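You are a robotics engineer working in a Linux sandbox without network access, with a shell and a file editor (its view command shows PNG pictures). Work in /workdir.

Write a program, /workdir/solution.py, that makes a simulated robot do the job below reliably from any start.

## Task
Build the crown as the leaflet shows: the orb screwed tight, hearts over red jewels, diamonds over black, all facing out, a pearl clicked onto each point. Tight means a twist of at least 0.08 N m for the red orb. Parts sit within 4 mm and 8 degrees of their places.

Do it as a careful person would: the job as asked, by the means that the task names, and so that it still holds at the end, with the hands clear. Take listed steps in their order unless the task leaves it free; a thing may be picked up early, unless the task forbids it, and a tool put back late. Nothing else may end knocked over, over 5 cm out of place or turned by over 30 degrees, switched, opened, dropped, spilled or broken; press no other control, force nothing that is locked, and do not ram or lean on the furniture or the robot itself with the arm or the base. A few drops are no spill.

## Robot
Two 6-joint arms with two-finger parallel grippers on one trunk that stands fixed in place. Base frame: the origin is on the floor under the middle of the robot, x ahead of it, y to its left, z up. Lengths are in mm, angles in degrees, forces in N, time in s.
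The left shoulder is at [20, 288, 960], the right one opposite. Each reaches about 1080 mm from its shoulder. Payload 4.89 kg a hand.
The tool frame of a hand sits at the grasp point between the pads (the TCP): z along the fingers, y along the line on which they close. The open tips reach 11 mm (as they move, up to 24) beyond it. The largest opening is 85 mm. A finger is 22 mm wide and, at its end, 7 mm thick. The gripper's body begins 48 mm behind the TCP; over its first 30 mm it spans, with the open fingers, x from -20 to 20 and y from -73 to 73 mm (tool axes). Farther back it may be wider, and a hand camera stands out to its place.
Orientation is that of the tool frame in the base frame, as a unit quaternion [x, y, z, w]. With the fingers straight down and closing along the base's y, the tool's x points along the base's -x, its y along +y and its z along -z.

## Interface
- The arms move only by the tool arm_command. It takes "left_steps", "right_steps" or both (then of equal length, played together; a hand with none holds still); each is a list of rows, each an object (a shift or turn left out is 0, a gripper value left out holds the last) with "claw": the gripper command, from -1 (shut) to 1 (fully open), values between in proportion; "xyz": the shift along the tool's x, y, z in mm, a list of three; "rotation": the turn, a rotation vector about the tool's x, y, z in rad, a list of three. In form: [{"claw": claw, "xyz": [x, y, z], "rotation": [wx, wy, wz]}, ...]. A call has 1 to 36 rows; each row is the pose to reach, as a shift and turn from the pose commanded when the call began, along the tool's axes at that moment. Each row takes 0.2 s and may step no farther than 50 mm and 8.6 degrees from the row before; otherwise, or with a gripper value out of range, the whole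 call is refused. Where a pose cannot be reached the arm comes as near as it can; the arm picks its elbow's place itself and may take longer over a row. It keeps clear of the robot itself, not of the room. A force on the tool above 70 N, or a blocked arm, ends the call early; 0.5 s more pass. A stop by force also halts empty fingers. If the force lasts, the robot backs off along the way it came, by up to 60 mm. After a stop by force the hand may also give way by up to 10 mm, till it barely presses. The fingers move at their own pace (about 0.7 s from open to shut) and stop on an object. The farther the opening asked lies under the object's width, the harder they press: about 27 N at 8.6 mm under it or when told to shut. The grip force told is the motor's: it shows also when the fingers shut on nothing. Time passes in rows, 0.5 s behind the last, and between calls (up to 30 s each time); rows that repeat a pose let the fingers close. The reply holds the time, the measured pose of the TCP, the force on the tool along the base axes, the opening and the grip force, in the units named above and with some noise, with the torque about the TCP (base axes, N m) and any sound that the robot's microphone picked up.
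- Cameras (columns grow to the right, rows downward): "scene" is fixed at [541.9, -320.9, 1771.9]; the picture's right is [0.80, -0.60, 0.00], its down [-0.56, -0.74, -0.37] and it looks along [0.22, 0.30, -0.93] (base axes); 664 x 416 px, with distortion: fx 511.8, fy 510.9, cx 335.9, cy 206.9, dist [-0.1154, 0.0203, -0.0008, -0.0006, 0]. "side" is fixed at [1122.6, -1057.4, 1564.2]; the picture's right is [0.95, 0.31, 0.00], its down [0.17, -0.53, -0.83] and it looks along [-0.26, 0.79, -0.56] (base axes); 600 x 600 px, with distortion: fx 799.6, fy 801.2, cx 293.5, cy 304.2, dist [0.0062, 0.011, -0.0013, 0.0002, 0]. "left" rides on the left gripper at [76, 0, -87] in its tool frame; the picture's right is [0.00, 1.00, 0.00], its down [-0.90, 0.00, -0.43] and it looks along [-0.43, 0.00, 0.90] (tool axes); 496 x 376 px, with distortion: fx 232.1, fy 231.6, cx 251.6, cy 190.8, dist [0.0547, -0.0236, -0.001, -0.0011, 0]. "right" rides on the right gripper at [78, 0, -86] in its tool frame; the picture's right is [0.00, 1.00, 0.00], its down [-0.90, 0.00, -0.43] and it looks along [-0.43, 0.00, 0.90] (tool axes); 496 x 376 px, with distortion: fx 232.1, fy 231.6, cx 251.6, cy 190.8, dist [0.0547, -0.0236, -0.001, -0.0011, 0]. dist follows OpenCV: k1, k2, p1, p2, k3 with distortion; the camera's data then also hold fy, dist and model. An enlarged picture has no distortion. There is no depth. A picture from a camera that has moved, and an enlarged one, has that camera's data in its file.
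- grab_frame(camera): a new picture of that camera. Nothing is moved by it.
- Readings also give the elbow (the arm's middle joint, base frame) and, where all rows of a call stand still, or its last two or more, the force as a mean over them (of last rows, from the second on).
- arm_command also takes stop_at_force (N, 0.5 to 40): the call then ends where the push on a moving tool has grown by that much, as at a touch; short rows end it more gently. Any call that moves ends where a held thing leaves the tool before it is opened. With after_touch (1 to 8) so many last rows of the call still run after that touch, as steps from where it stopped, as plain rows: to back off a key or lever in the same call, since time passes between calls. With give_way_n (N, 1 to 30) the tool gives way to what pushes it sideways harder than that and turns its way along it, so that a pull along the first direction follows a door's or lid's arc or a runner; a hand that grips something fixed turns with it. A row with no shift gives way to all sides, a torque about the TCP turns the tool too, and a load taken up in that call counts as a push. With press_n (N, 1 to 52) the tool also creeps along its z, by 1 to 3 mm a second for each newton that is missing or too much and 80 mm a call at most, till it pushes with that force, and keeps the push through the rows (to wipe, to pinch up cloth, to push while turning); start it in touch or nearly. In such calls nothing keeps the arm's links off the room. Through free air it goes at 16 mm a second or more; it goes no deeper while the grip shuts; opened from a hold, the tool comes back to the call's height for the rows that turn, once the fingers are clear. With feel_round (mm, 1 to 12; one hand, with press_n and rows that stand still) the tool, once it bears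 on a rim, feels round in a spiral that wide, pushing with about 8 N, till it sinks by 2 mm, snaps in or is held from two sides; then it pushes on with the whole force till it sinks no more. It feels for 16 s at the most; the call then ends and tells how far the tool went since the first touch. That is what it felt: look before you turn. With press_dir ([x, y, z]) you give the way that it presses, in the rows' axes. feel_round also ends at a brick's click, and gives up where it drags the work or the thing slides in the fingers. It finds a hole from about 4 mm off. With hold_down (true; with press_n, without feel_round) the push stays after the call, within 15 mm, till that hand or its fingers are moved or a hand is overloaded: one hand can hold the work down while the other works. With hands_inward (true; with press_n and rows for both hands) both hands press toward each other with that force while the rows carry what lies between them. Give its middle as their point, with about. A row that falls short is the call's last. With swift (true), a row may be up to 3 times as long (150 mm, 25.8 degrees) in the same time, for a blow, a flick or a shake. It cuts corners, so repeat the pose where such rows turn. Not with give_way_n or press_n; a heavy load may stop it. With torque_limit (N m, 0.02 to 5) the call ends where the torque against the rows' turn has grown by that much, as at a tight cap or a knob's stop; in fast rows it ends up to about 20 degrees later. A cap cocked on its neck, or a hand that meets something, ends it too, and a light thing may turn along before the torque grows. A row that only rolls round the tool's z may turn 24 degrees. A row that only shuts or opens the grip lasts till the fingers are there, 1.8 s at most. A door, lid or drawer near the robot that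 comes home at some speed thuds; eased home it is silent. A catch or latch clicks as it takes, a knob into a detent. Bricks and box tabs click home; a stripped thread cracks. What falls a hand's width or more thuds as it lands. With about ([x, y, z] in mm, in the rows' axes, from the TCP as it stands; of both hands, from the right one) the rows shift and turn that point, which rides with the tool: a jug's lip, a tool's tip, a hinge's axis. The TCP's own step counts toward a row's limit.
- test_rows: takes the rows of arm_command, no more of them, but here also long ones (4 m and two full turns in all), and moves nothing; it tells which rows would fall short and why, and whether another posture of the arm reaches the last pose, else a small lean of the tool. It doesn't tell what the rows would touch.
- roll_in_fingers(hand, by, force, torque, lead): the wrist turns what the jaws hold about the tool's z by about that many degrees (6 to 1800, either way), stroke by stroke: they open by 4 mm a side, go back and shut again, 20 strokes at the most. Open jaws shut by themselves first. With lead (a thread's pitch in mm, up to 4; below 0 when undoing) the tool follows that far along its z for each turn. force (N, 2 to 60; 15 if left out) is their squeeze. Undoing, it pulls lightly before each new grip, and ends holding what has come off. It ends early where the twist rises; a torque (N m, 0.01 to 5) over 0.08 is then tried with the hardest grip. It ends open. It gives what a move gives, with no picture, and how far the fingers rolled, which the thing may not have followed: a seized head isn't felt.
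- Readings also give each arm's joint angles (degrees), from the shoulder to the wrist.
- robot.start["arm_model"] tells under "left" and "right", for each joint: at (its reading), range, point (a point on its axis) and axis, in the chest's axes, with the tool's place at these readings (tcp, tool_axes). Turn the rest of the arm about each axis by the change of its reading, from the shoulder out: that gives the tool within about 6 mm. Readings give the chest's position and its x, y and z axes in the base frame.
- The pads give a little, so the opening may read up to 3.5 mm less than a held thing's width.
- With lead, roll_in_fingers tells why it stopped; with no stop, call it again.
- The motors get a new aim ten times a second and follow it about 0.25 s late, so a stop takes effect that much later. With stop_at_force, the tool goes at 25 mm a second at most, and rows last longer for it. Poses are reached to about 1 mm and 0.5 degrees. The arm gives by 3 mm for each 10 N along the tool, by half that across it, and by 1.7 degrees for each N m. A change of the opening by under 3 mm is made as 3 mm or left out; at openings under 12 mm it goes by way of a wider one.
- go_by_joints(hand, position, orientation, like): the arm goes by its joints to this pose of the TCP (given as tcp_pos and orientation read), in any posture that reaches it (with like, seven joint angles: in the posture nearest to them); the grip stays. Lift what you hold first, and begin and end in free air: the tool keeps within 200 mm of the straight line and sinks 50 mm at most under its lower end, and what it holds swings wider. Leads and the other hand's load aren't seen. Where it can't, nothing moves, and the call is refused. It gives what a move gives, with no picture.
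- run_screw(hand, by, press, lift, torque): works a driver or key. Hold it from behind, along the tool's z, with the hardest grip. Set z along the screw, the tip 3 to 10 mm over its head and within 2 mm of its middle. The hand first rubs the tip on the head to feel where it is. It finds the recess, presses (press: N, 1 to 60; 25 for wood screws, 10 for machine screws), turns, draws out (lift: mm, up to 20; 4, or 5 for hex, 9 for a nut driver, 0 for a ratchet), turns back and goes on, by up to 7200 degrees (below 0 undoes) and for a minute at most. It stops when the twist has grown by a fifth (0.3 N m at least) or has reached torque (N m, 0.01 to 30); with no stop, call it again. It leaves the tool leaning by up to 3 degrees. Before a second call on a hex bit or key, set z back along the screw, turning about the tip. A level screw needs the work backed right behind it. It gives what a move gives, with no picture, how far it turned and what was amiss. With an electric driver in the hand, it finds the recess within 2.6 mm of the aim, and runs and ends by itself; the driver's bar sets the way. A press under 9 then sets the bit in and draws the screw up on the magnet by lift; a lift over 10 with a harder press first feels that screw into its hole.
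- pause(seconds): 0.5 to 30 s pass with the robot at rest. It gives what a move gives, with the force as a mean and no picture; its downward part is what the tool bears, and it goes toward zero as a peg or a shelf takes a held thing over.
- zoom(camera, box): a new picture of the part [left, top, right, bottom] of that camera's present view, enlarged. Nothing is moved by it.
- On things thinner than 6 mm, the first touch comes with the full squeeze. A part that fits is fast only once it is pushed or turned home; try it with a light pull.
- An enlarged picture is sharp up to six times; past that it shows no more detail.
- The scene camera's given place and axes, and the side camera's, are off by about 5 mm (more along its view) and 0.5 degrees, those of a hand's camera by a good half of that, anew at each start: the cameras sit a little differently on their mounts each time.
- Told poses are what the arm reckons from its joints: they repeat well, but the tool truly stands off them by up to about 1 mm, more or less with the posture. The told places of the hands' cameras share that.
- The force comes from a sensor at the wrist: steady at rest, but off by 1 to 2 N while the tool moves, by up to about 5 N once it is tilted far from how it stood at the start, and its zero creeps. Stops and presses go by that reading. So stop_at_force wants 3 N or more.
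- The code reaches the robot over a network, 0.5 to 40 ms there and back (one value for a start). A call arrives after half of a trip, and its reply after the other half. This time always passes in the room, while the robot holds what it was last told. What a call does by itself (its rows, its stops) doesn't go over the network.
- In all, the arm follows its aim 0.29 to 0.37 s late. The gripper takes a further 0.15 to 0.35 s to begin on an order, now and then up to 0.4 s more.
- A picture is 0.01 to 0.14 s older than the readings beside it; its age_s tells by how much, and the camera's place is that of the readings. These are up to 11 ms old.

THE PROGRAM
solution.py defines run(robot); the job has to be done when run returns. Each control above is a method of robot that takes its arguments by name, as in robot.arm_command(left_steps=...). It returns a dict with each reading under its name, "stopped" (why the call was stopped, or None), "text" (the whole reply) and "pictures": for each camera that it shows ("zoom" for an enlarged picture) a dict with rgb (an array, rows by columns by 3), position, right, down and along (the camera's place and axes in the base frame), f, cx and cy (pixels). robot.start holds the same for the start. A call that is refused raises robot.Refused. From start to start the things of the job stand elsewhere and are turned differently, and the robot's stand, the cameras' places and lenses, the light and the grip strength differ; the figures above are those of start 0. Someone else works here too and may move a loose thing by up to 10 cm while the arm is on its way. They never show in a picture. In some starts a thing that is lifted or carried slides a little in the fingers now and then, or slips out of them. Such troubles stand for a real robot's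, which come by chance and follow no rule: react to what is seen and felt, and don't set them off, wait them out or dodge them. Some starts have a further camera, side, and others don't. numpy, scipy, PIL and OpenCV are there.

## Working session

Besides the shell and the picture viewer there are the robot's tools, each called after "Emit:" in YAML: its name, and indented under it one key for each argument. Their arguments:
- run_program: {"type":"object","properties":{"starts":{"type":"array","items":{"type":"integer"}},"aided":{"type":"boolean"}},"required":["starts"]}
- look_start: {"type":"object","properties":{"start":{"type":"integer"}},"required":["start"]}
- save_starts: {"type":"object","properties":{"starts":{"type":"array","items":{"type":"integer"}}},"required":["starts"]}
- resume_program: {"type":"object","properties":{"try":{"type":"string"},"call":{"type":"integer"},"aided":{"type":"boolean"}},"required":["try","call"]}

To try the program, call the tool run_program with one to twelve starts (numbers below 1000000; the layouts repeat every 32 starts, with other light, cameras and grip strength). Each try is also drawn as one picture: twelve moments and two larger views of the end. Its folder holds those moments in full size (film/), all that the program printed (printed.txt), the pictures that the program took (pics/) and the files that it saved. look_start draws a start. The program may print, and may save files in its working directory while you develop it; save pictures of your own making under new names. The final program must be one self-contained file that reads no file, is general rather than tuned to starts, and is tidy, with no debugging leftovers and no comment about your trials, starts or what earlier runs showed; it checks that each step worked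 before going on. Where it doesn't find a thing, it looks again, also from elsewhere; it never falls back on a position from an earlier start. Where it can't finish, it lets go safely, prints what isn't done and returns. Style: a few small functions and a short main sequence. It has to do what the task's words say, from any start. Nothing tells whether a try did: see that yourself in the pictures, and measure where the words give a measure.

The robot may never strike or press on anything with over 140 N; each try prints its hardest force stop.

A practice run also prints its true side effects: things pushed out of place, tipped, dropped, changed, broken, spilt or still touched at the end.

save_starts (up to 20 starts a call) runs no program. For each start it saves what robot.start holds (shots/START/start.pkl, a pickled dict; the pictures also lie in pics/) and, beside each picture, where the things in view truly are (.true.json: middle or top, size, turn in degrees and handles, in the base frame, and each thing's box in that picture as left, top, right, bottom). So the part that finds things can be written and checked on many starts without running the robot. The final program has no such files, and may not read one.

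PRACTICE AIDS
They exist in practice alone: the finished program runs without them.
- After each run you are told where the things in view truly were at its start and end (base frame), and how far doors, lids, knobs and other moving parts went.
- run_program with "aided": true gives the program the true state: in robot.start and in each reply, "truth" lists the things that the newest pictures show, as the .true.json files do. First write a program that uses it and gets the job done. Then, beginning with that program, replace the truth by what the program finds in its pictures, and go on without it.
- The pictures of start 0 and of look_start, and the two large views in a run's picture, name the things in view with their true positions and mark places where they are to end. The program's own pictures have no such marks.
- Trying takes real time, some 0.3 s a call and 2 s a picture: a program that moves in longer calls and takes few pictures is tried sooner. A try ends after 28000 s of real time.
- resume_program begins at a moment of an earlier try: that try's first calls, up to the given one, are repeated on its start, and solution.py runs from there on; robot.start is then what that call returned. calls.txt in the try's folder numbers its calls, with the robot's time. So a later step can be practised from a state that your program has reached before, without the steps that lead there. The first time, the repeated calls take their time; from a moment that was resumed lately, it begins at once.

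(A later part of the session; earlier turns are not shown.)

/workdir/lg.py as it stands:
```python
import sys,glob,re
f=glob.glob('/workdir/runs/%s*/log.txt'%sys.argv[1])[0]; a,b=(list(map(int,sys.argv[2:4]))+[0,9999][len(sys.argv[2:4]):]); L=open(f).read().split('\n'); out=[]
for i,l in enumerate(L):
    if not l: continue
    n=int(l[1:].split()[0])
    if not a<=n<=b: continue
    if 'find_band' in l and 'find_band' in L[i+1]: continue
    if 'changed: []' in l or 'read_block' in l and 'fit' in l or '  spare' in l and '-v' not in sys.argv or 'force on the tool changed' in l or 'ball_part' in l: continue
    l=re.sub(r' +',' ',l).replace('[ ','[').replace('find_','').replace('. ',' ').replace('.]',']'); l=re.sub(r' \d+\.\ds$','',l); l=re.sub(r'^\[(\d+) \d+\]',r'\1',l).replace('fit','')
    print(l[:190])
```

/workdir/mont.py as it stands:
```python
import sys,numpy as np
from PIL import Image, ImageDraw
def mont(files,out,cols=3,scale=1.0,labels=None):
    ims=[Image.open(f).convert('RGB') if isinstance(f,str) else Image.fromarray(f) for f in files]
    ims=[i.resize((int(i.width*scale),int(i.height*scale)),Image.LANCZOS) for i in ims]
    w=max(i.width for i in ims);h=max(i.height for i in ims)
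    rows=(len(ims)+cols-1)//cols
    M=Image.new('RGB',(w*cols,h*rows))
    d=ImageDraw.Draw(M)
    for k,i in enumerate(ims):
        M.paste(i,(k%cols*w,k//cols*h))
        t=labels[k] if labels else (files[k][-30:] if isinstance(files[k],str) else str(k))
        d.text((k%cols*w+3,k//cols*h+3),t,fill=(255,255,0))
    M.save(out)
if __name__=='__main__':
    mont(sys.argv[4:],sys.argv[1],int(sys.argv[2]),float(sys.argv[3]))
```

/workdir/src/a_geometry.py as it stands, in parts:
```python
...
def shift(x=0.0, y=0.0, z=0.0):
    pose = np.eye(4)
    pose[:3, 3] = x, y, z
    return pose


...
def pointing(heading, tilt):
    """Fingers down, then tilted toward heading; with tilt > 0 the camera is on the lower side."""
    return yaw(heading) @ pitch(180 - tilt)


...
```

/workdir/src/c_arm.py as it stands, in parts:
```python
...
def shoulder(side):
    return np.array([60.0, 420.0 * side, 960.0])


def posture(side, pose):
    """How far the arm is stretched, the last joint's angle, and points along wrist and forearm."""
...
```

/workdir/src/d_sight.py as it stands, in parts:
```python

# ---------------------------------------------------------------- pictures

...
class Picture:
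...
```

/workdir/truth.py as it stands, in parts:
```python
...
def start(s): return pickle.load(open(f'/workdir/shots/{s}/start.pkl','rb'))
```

Emit:
resume_program:
  try: "018_start37"
  call: 101
  aided: true

```text
start 37: the program ran to its end; ended at 276 s after 2 calls; force stops 0; side effects: crown point is still touched; picture: runs/019_start37/film.png
truly, at the start (base frame, mm): crown band middle [769.0, -62.0, 776.0], turned -33.0 degrees; tall heart point middle [599.0, 19.0, 799.0], turned -33.0 degrees; short diamond point middle [881.0, -228.0, 788.0], turned -44.0 degrees; tall heart point middle [675.0, 136.0, 799.0], turned -33.0 degrees; short diamond point middle [637.0, 77.0, 788.0], turned -33.0 degrees; tall heart point middle [979.0, -128.0, 799.0], turned -44.0 degrees; short diamond point middle [930.0, -178.0, 788.0], turned -44.0 degrees; pearl middle [372.0, 47.0, 750.0], turned 140.0 degrees; pearl middle [547.0, -215.0, 750.0], turned 135.0 degrees; pearl middle [546.0, 127.0, 750.0], turned 69.0 degrees; pearl middle [803.0, -238.0, 750.0], turned -26.0 degrees; pearl middle [468.0, -22.0, 750.0], turned 170.0 degrees; pearl middle [1068.0, -321.0, 750.0], turned 30.0 degrees; red orb middle [558.0, -94.0, 754.0], turned 175.0 degrees; slotted block middle [637.0, 77.0, 753.0], turned -33.0 degrees
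truly, at the end (base frame, mm): crown band middle [770.0, -62.0, 776.0], turned -35.0 degrees; tall heart point middle [756.0, -34.0, 869.0], turned 35.0 degrees; short diamond point middle [881.0, -228.0, 788.0], turned -44.0 degrees; tall heart point middle [674.0, 136.0, 799.0], turned -33.0 degrees; short diamond point middle [636.0, 78.0, 788.0], turned -33.0 degrees; tall heart point middle [979.0, -128.0, 799.0], turned -44.0 degrees; short diamond point middle [930.0, -178.0, 788.0], turned -44.0 degrees; pearl middle [372.0, 47.0, 750.0], turned 140.0 degrees; pearl middle [547.0, -215.0, 750.0], turned 135.0 degrees; pearl middle [546.0, 127.0, 750.0], turned 69.0 degrees; pearl middle [803.0, -238.0, 750.0], turned -26.0 degrees; pearl middle [468.0, -22.0, 750.0], turned 170.0 degrees; pearl middle [1068.0, -321.0, 750.0], turned 30.0 degrees; red orb middle [770.0, -62.0, 823.0], turned -147.0 degrees; slotted block middle [636.0, 77.0, 753.0], turned -33.0 degrees; leaflet middle [920.0, 178.0, 873.0], turned -47.0 degrees
[759.3, -30.1, 923.7] 3.9
scene [('crown band', [770.0, -62.0, 776.0], -35.0, 0), ('tall heart point', [756.0, -34.0, 869.0], 35.0, 20), ('tall heart point', [674.0, 136.0, 799.0], -33.0, 0), ('tall heart point', [979.0, -128.0, 799.0], -44.0, 0)]
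left [('crown band', [770.0, -62.0, 776.0], -35.0, 0), ('tall heart point', [756.0, -34.0, 869.0], 35.0, 20), ('tall heart point', [674.0, 136.0, 799.0], -33.0, 0), ('tall heart point', [979.0, -128.0, 799.0], -44.0, 0)]
```

```bash
cd /workdir; ls runs/019_start37/pics | tail -6; python3 -c "
from PIL import Image
import glob
f=sorted(glob.glob('runs/019_start37/pics/*left.png'))[-1]; im=Image.open(f); im=im.crop((120,130,380,376)).resize((780,738),Image.BICUBIC); im.save('v/a.png')"
```

```text
134_scene.json
134_scene.png
135_left.json
135_left.png
```

View /workdir/v/a.png

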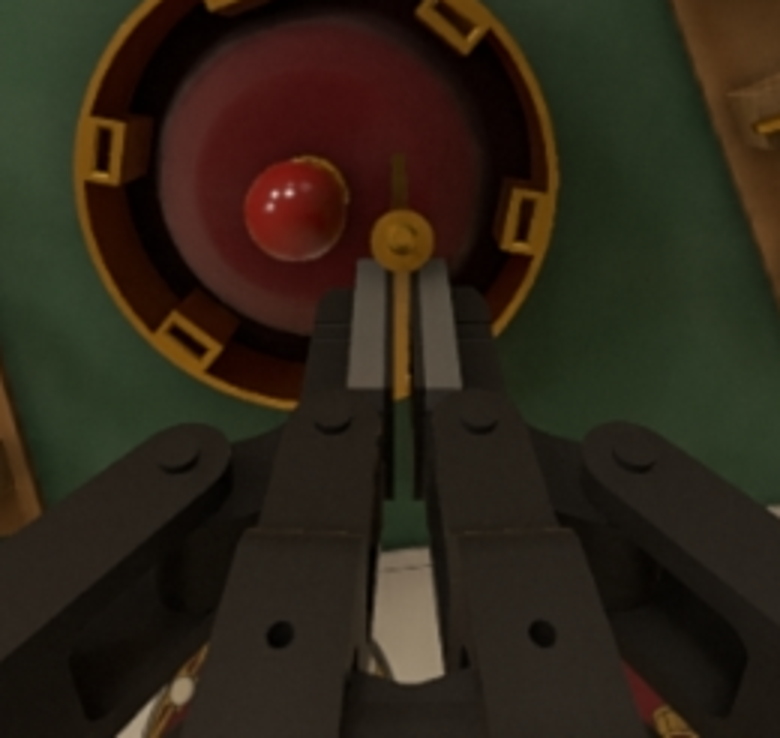

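```bash
cd /workdir; export OMP_NUM_THREADS=1; cat dev.py truth.py; cat > tw.py <<'EOF'
from dev import *
import truth as T
ims=[]
for n in (0,1,2,5,6,11,20,25):
    s=T.start(n); p=Picture(s['pictures']['scene']); m=Map(p,0,(650,0),(750,900),5.0); im=np.ascontiguousarray(np.clip(m.rgb*1.4,0,255).astype(np.uint8))
    def px(q): return (int((q[1]+900)/5),int((q[0]+100)/5))
    for sd in (1,-1):
        P=shift(380,500*sd,1100)@pointing(0,0)
        for l in posture(sd,P)[2]: cv2.circle(im,px(l),12,(0,255,255),1)
        cv2.circle(im,px(shoulder(sd)),6,(255,0,255),-1)
    im=np.ascontiguousarray(im[::-1,::-1]); cv2.putText(im,str(n),(3,14),0,.5,(255,255,255)); ims.append(im)
cv2.imwrite('v/a.png',np.vstack([np.hstack(ims[:4]),np.hstack(ims[4:])])[...,::-1])
EOF
python3 tw.py
```

```text
import sys,time,pickle,glob,os
exec(''.join(open(f).read() for f in sorted(glob.glob('/workdir/src/[a-z]_*.py'))))
from mont import mont
np.set_printoptions(linewidth=200,suppress=True,precision=2)
def load(f): return pickle.load(open(f,'rb'))
def draw(pic,pose,model,scale=1,gain=1.4,col=(0,255,255),im=None):
    if im is None: im=cv2.resize(np.clip(pic.rgb*gain,0,255).astype(np.uint8),None,fx=scale,fy=scale,interpolation=cv2.INTER_CUBIC)
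    pts,_,_=outline(pic,pose,[m[0] for m in model])
    for u,v in (pic.project(carry(pose,pts))+.5)*scale-.5:
        cv2.circle(im,(int(round(u)),int(round(v))),0,col,-1)
    return im
def scan(pic,pose,a,b,w=(0,0,0),n=600,least=.12):
    a,b,w=[np.array(v,float) for v in(a,b,w)]
    t=np.linspace(0,1,n); pts=a+t[None,:,None]*(b-a)+np.linspace(-1,1,9)[:,None,None]*w
    s=pic.sample(pic.project(carry(pose,pts))).mean(0); g=norm(gaussian_filter1d(s,3,axis=0,order=1),axis=1)
    k=np.argmax(abs(b-a))
    return [(round(float(pts[4,i,k]),2),round(float(g[i]/g.max()),1)) for i in range(1,n-1) if g[i]>g[i-1] and g[i]>=g[i+1] and g[i]>least*g.max()]
def flat(pic,pose,ax,ay,xr,yr,res=.1,gain=1.4,grid=5,off=(0,0,0)):
    xs=np.arange(*xr,res); ys=np.arange(yr[1],yr[0],-res)
    pts=np.array(off,float)+xs[None,:,None]*np.eye(3)[ax]+ys[:,None,None]*np.eye(3)[ay]
    im=np.clip(pic.sample(pic.project(carry(pose,pts)))*gain,0,255).astype(np.uint8); ov=im.copy()
    for g in range(-200,200,grid):
        x=int(round((g-xr[0])/res)); y=int(round((yr[1]-g)/res))
        cv2.line(ov,(x,0),(x,9999),(0,255,255)); cv2.line(ov,(0,y),(9999,y),(0,255,255))
        cv2.putText(im,str(g),(x+2,11),0,.35,(255,255,255)); cv2.putText(im,str(g),(1,y-2),0,.35,(255,255,255))
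    return cv2.addWeighted(im,.8,ov,.2,0)
import json,pickle,glob,numpy as np
def things(s):
    th={}
    for f in glob.glob(f'/workdir/shots/{s}/pics/*.true.json'):
        for t in json.load(open(f))['things']:
            th[(t['name'],tuple(t['centre']))]=t
    return list(th.values())
def start(s): return pickle.load(open(f'/workdir/shots/{s}/start.pkl','rb'))
```

View /workdir/v/a.png

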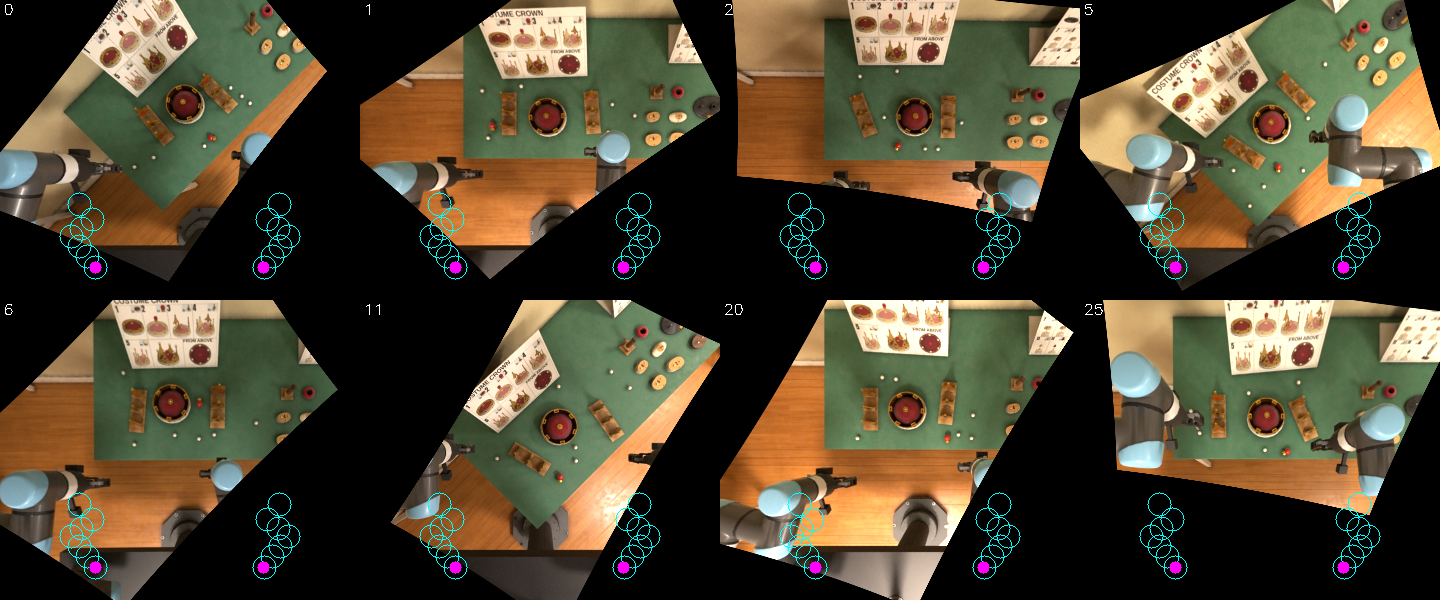

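```bash
cd /workdir; export OMP_NUM_THREADS=1; python3 lg.py 018_start67 440 500 | cut -c1-150; grep -h "held_ball" runs/018*/log.txt | sed 's/  */ /g; s/\[ /[/g' | cut -d' ' -f3- | grep -v _part | cut -c18-110 | head -30; grep -h "find_pin" runs/018*/log.txt | sed 's/  */ /g; s/\[ /[/g' | cut -d' ' -f3- | cut -c17-110
```

```text
441 100_ball_pearl err [-0.3 -0.4 -0.4] dyaw 0.0 lean 0.0/0
443 touch False off [0 -0 -0.1] F [-0.1 0.1 0.9] Tz 0.01 w 32.0
445 -> (True, 18.0)
447 102_held_ball_pearl q 0.74 d [-0 -0 -0] [0.2 1.3 0 ] err [-0.4 -0.5 0.6] dyaw 0.0 lean 1.3/0
448 103_pin_heart q 0.75 d [2.1 1.4 0.1] [-0.2 0.5 -0.4] err [-1.2 -0.3 1.5] dyaw -0.1 lean 0.6/0
450 TRY pearl (0, 0)
451 RESULT pearl S1 off [-0 -0.3 -1.8] F [-0.1 -0.1 2.9] 2s 
452 step False off [0.1 -0.6 0.8] F [0 -0.3 3 ] Tz 0.02 w 18.0
453 step False off [0.4 -0.6 2 ] F [0.1 -0.6 4.5] Tz 0.04 w 18.0
454 step False off [0.9 -0.4 3.3] F [0.4 -0.5 7 ] Tz 0.03 w 18.0
455 step False off [0.8 -0.7 4.6] F [-0.2 -0.5 12.3] Tz 0.03 w 18.0
456 ! ['heard: snap']
456 step False off [0.9 0.5 10.4] F [-0.2 0.1 21.9] Tz -0.02 w 17.6
459 == survey; left: p p p p p
462 changed: [('amond point', [700, -64, 807], -27, 0), ('heart point', [777, -60, 818], 33, 0), ('amond point', [812, 8, 807], 93, 0), ('pearl', [659
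462 take 0.35 left pearl at [650.7 236.7 751 ] tilt 15 roll 5 -> [691.3 69.4 854 ] tilt 15 roll -0
464 104_ball_pearl err [1.3 0.1 -0.5] dyaw 0.0 lean 0.0/0
466 touch False off [-0.2 0.3 0.9] F [0.3 0.4 -0.1] Tz 0.05 w 32.0
468 -> (True, 17.6)
470 106_held_ball_pearl q 0.73 d [-0 -0 -0] [0.2 1.3 -0 ] err [0.5 0.8 0.9] dyaw 0.0 lean 1.3/0
471 107_pin_diamond q 0.73 d [-0.6 -2.4 0.5] [-1 0.7 3.1] err [0.4 1.3 1.8] dyaw 1.6 lean 1.2/0
473 TRY pearl (0, 0)
475 ! ['heard: snap', 'stopped in row 2 (left hand): it sank and bears again, or is held from two sides; the commanded pose is now the measured one']
475 RESULT pearl S2 off [1.4 -1 -7.4] F [0.6 0.4 2.4] 6s ["left joints allow a turn about the tool's z of: [170.0, -170.0]", 'the left tool went since
477 == survey; left: p p p p
480 changed: [('pearl', [695, 66, 852], -31, 0)]
480 take 0.28 left pearl at [752.7 388.7 751 ] tilt 15 roll 7 -> [697.8 -62.1 853.8] tilt 15 roll 5
482 108_ball_pearl err [0.6 1.5 0 ] dyaw 0.0 lean 0.0/0
484 touch False off [0.1 0.3 0.7] F [0.4 0.6 0.8] Tz 0.05 w 32.0
486 -> (True, 18.0)
489 110_held_ball_pearl q 0.52 d [-0 -0 0] [-0.1 0.6 -0 ] err [0.5 0.9 0.8] dyaw 0.0 lean 0.7/0
490 111_pin_diamond q 0.57 d [0.5 4.9 0.3] [0.7 1.3 2.4] err [0.6 1.7 1.4] dyaw 1.7 lean 1.4/0
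492 TRY pearl (0.8, 0)
493 RESULT pearl S1 off [0.3 -0.3 -0.6] F [0.6 1.1 2.5] 2s 
494 step False off [0.2 -0.3 1.5] F [0.8 0.5 2.9] Tz 0.03 w 18.0
495 step False off [0.3 -0.3 2.4] F [1 0.9 4.7] Tz 0.01 w 18.0
496 step False off [0.6 -0.3 3.4] F [0.9 1.1 6.6] Tz 0.04 w 18.0
497 step False off [1 -0.3 5.8] F [1.2 1.2 10.3] Tz 0.04 w 18.0
498 ! ['heard: snap']
498 step False off [1.1 0.4 13.7] F [-1.3 3 24.5] Tz 0.02 w 18.0
ball_orb q 0.64 d [-0. 0. -0.] [0.5 -0.7 -0. ] err [-0.3 0.9 1.4] dyaw 0.0 lean 0.6/1 0.1s
ball_pearl q 0.48 d [-0. 0. 0.] [0.2 1.2 0. ] err [0.5 0.8 0.6] dyaw 0.0 lean 0.9/1 0.1s
ball_pearl q 0.50 d [-0. -0. -0.] [0. 1.1 -0. ] err [0.7 -0.2 -0.4] dyaw 0.0 lean 1.3/0 0.1s
ball_pearl q 0.67 d [-0. -0. -0.] [-0.3 0.5 -0. ] err [0.1 -0.5 -0.2] dyaw 0.0 lean 0.9/1 0.1
ball_pearl q 0.70 d [-0. -0. -0.] [-0.2 0.7 -0. ] err [0.6 -0.1 0.5] dyaw 0.0 lean 1.2/1 0.1s
ball_pearl q 0.48 d [-0. 0. 0.] [0.5 0.7 -0. ] err [0.8 0.6 -0.3] dyaw 0.0 lean 0.6/0 0.1s
ball_pearl q 0.65 d [-0. 0. -0.] [0. 0.4 -0. ] err [0.8 1. 0.1] dyaw 0.0 lean 0.5/0 0.1s
ball_orb q 0.54 d [-0. -0. -0.] [-0.4 -0.5 0. ] err [-0.8 -0.7 0.8] dyaw 0.0 lean 0.6/0 0.2s
ball_orb q 0.63 d [0. 0. 0.] [0.1 -0.6 -0. ] err [-0. 0.7 1.6] dyaw 0.0 lean 0.8/0 0.1s
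ball_pearl q 0.28 d [-0. -0. -0.] [-0.1 0.7 0. ] err [0. -0.2 -1.1] dyaw 0.0 lean 0.3/0 0.1s
ball_pearl q 0.54 d [-0. 0. -0.] [0.1 1.5 -0. ] err [0.3 0.5 0.1] dyaw 0.0 lean 1.8/0 0.1s
ball_pearl q 0.50 d [-0. 0. -0.] [-0.1 0.8 0. ] err [0.5 -0.2 -0.5] dyaw 0.0 lean 0.4/0 0.1s
ball_pearl q 0.75 d [-0. -0. -0.] [-0.1 1.1 0. ] err [-0.8 -0.4 -0.3] dyaw 0.0 lean 1.5/0 0.1
ball_pearl q 0.43 d [-0.1 0. -0.1] [0.1 3.6 -0. ] err [1.6 0.8 -0.8] dyaw 0.0 lean 4.7/1 0.1s
ball_pearl q 0.55 d [-0.1 0. -0.1] [0.3 3.5 -0. ] err [-0. 0.7 -0.3] dyaw 0.0 lean 4.0/1 0.1s
ball_orb q 0.69 d [0. 0. 0.] [-0.4 -0.9 0. ] err [0.3 1.3 1.1] dyaw 0.0 lean 0.8/0 0.1s
ball_pearl q 0.74 d [-0. -0. -0.] [0.2 1.3 0. ] err [-0.4 -0.5 0.6] dyaw 0.0 lean 1.3/0 0.1s
ball_pearl q 0.73 d [-0. -0. -0.] [0.2 1.3 -0. ] err [0.5 0.8 0.9] dyaw 0.0 lean 1.3/0 0.1s
ball_pearl q 0.52 d [-0. -0. 0.] [-0.1 0.6 -0. ] err [0.5 0.9 0.8] dyaw 0.0 lean 0.7/0 0.1s
ball_pearl q 0.72 d [-0. 0. 0.] [-0.1 0.8 0. ] err [-0.2 -0.3 0.6] dyaw 0.0 lean 0.7/0 0.1s
ball_pearl q 0.79 d [-0. -0. -0.] [-0.1 0.6 0. ] err [-0.1 0.3 -0.3] dyaw 0.0 lean 1.2/1 0.1s
ball_pearl q 0.75 d [-0. 0. -0.] [-0.1 0.2 -0. ] err [0.3 1.3 0.7] dyaw 0.0 lean 0.1/0 0.1s
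ball_pearl q 0.73 d [-0. 0. 0.] [-0.1 0.1 -0. ] err [0. 0.6 0.9] dyaw 0.0 lean 0.4/0 0.1s
heart q 0.51 d [1.2 1. 0.4] [-0.1 1.9 -0.5] err [1.1 0.5 1.9] dyaw -0.5 lean 1.8/0 0.3s
heart q 0.51 d [3.5 1.1 -0.1] [0. 1.9 4.1] err [-1.7 0.9 1.6] dyaw 3.8 lean 1.5/0 0.3s
diamond q 0.67 d [-0.4 0.9 0.2] [0.6 1.6 1.1] err [0.1 -0.6 1.1] dyaw 0.9 lean 1.3/0 0.3s
diamond q 0.61 d [0.9 0.4 0.2] [-1. -0. 1.1] err [0.3 -0.6 1.2] dyaw 0.1 lean 0.6/0 0.3s
heart q 0.77 d [0.9 -0.9 0.3] [0.2 -0.1 1.8] err [0.2 1.9 1.4] dyaw 1.7 lean 0.3/0 0.3s
diamond q 0.59 d [-1.6 -0.4 0.1] [-1.1 1. -0.4] err [-0.7 0.6 0.9] dyaw -2.2 lean 1.6/0 0.3s
diamond q 0.46 d [0. 0.8 0.8] [0.7 -0.5 0.7] err [-0.9 -0.1 0.5] dyaw 0.8 lean 0.8/0 0.3s
heart q 0.82 d [-1.3 2.4 0.6] [0. -0.1 0.4] err [-0.2 0.6 1.3] dyaw 0.7 lean 0.4/0 0.3s
heart q 0.81 d [5.3 1.5 0.1] [0.4 0.2 -0.9] err [-1.2 -0.4 0.9] dyaw -0.7 lean 0.4/0 0.2s
diamond q 0.64 d [-1.5 2. 0.2] [1.1 0.4 -1.7] err [0.5 -0.1 0.1] dyaw -2.5 lean 0.7/0 0.3s
heart q 0.81 d [-2.4 0.1 -0.9] [0.6 0. 1.8] err [-3.1 -0.7 1.1] dyaw 1.4 lean 1.2/0 0.2s
diamond q 0.63 d [-0.5 -3. -0.1] [0.4 -2. -0.5] err [1.1 0.4 -0.1] dyaw -0.7 lean 1.9/0 0.3s
heart q 0.75 d [2.1 1.4 0.1] [-0.2 0.5 -0.4] err [-1.2 -0.3 1.5] dyaw -0.1 lean 0.6/0 0.3s
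diamond q 0.73 d [-0.6 -2.4 0.5] [-1. 0.7 3.1] err [0.4 1.3 1.8] dyaw 1.6 lean 1.2/0 0.3s
diamond q 0.57 d [0.5 4.9 0.3] [0.7 1.3 2.4] err [0.6 1.7 1.4] dyaw 1.7 lean 1.4/0 0.3s
heart q 0.72 d [3.3 5.1 0.7] [-0.7 0.2 0.5] err [-1.9 -0.7 1.3] dyaw -0.5 lean 0.7/0 0.3s
heart q 0.80 d [0.2 -0.2 0.2] [0.3 -0.1 -0. ] err [-1.7 -0.9 1.5] dyaw -0.6 lean 0.3/0 0.3s
heart q 0.76 d [5.8 -1.5 0.4] [-0.2 -0. 1. ] err [0.1 0.8 1.2] dyaw 0.6 lean 0.2/0 0.3s
diamond q 0.60 d [3.8 2.4 0.5] [-0.4 -0.4 0.7] err [0.4 1.1 1.1] dyaw -0.7 lean 0.4/0 0.3s
```

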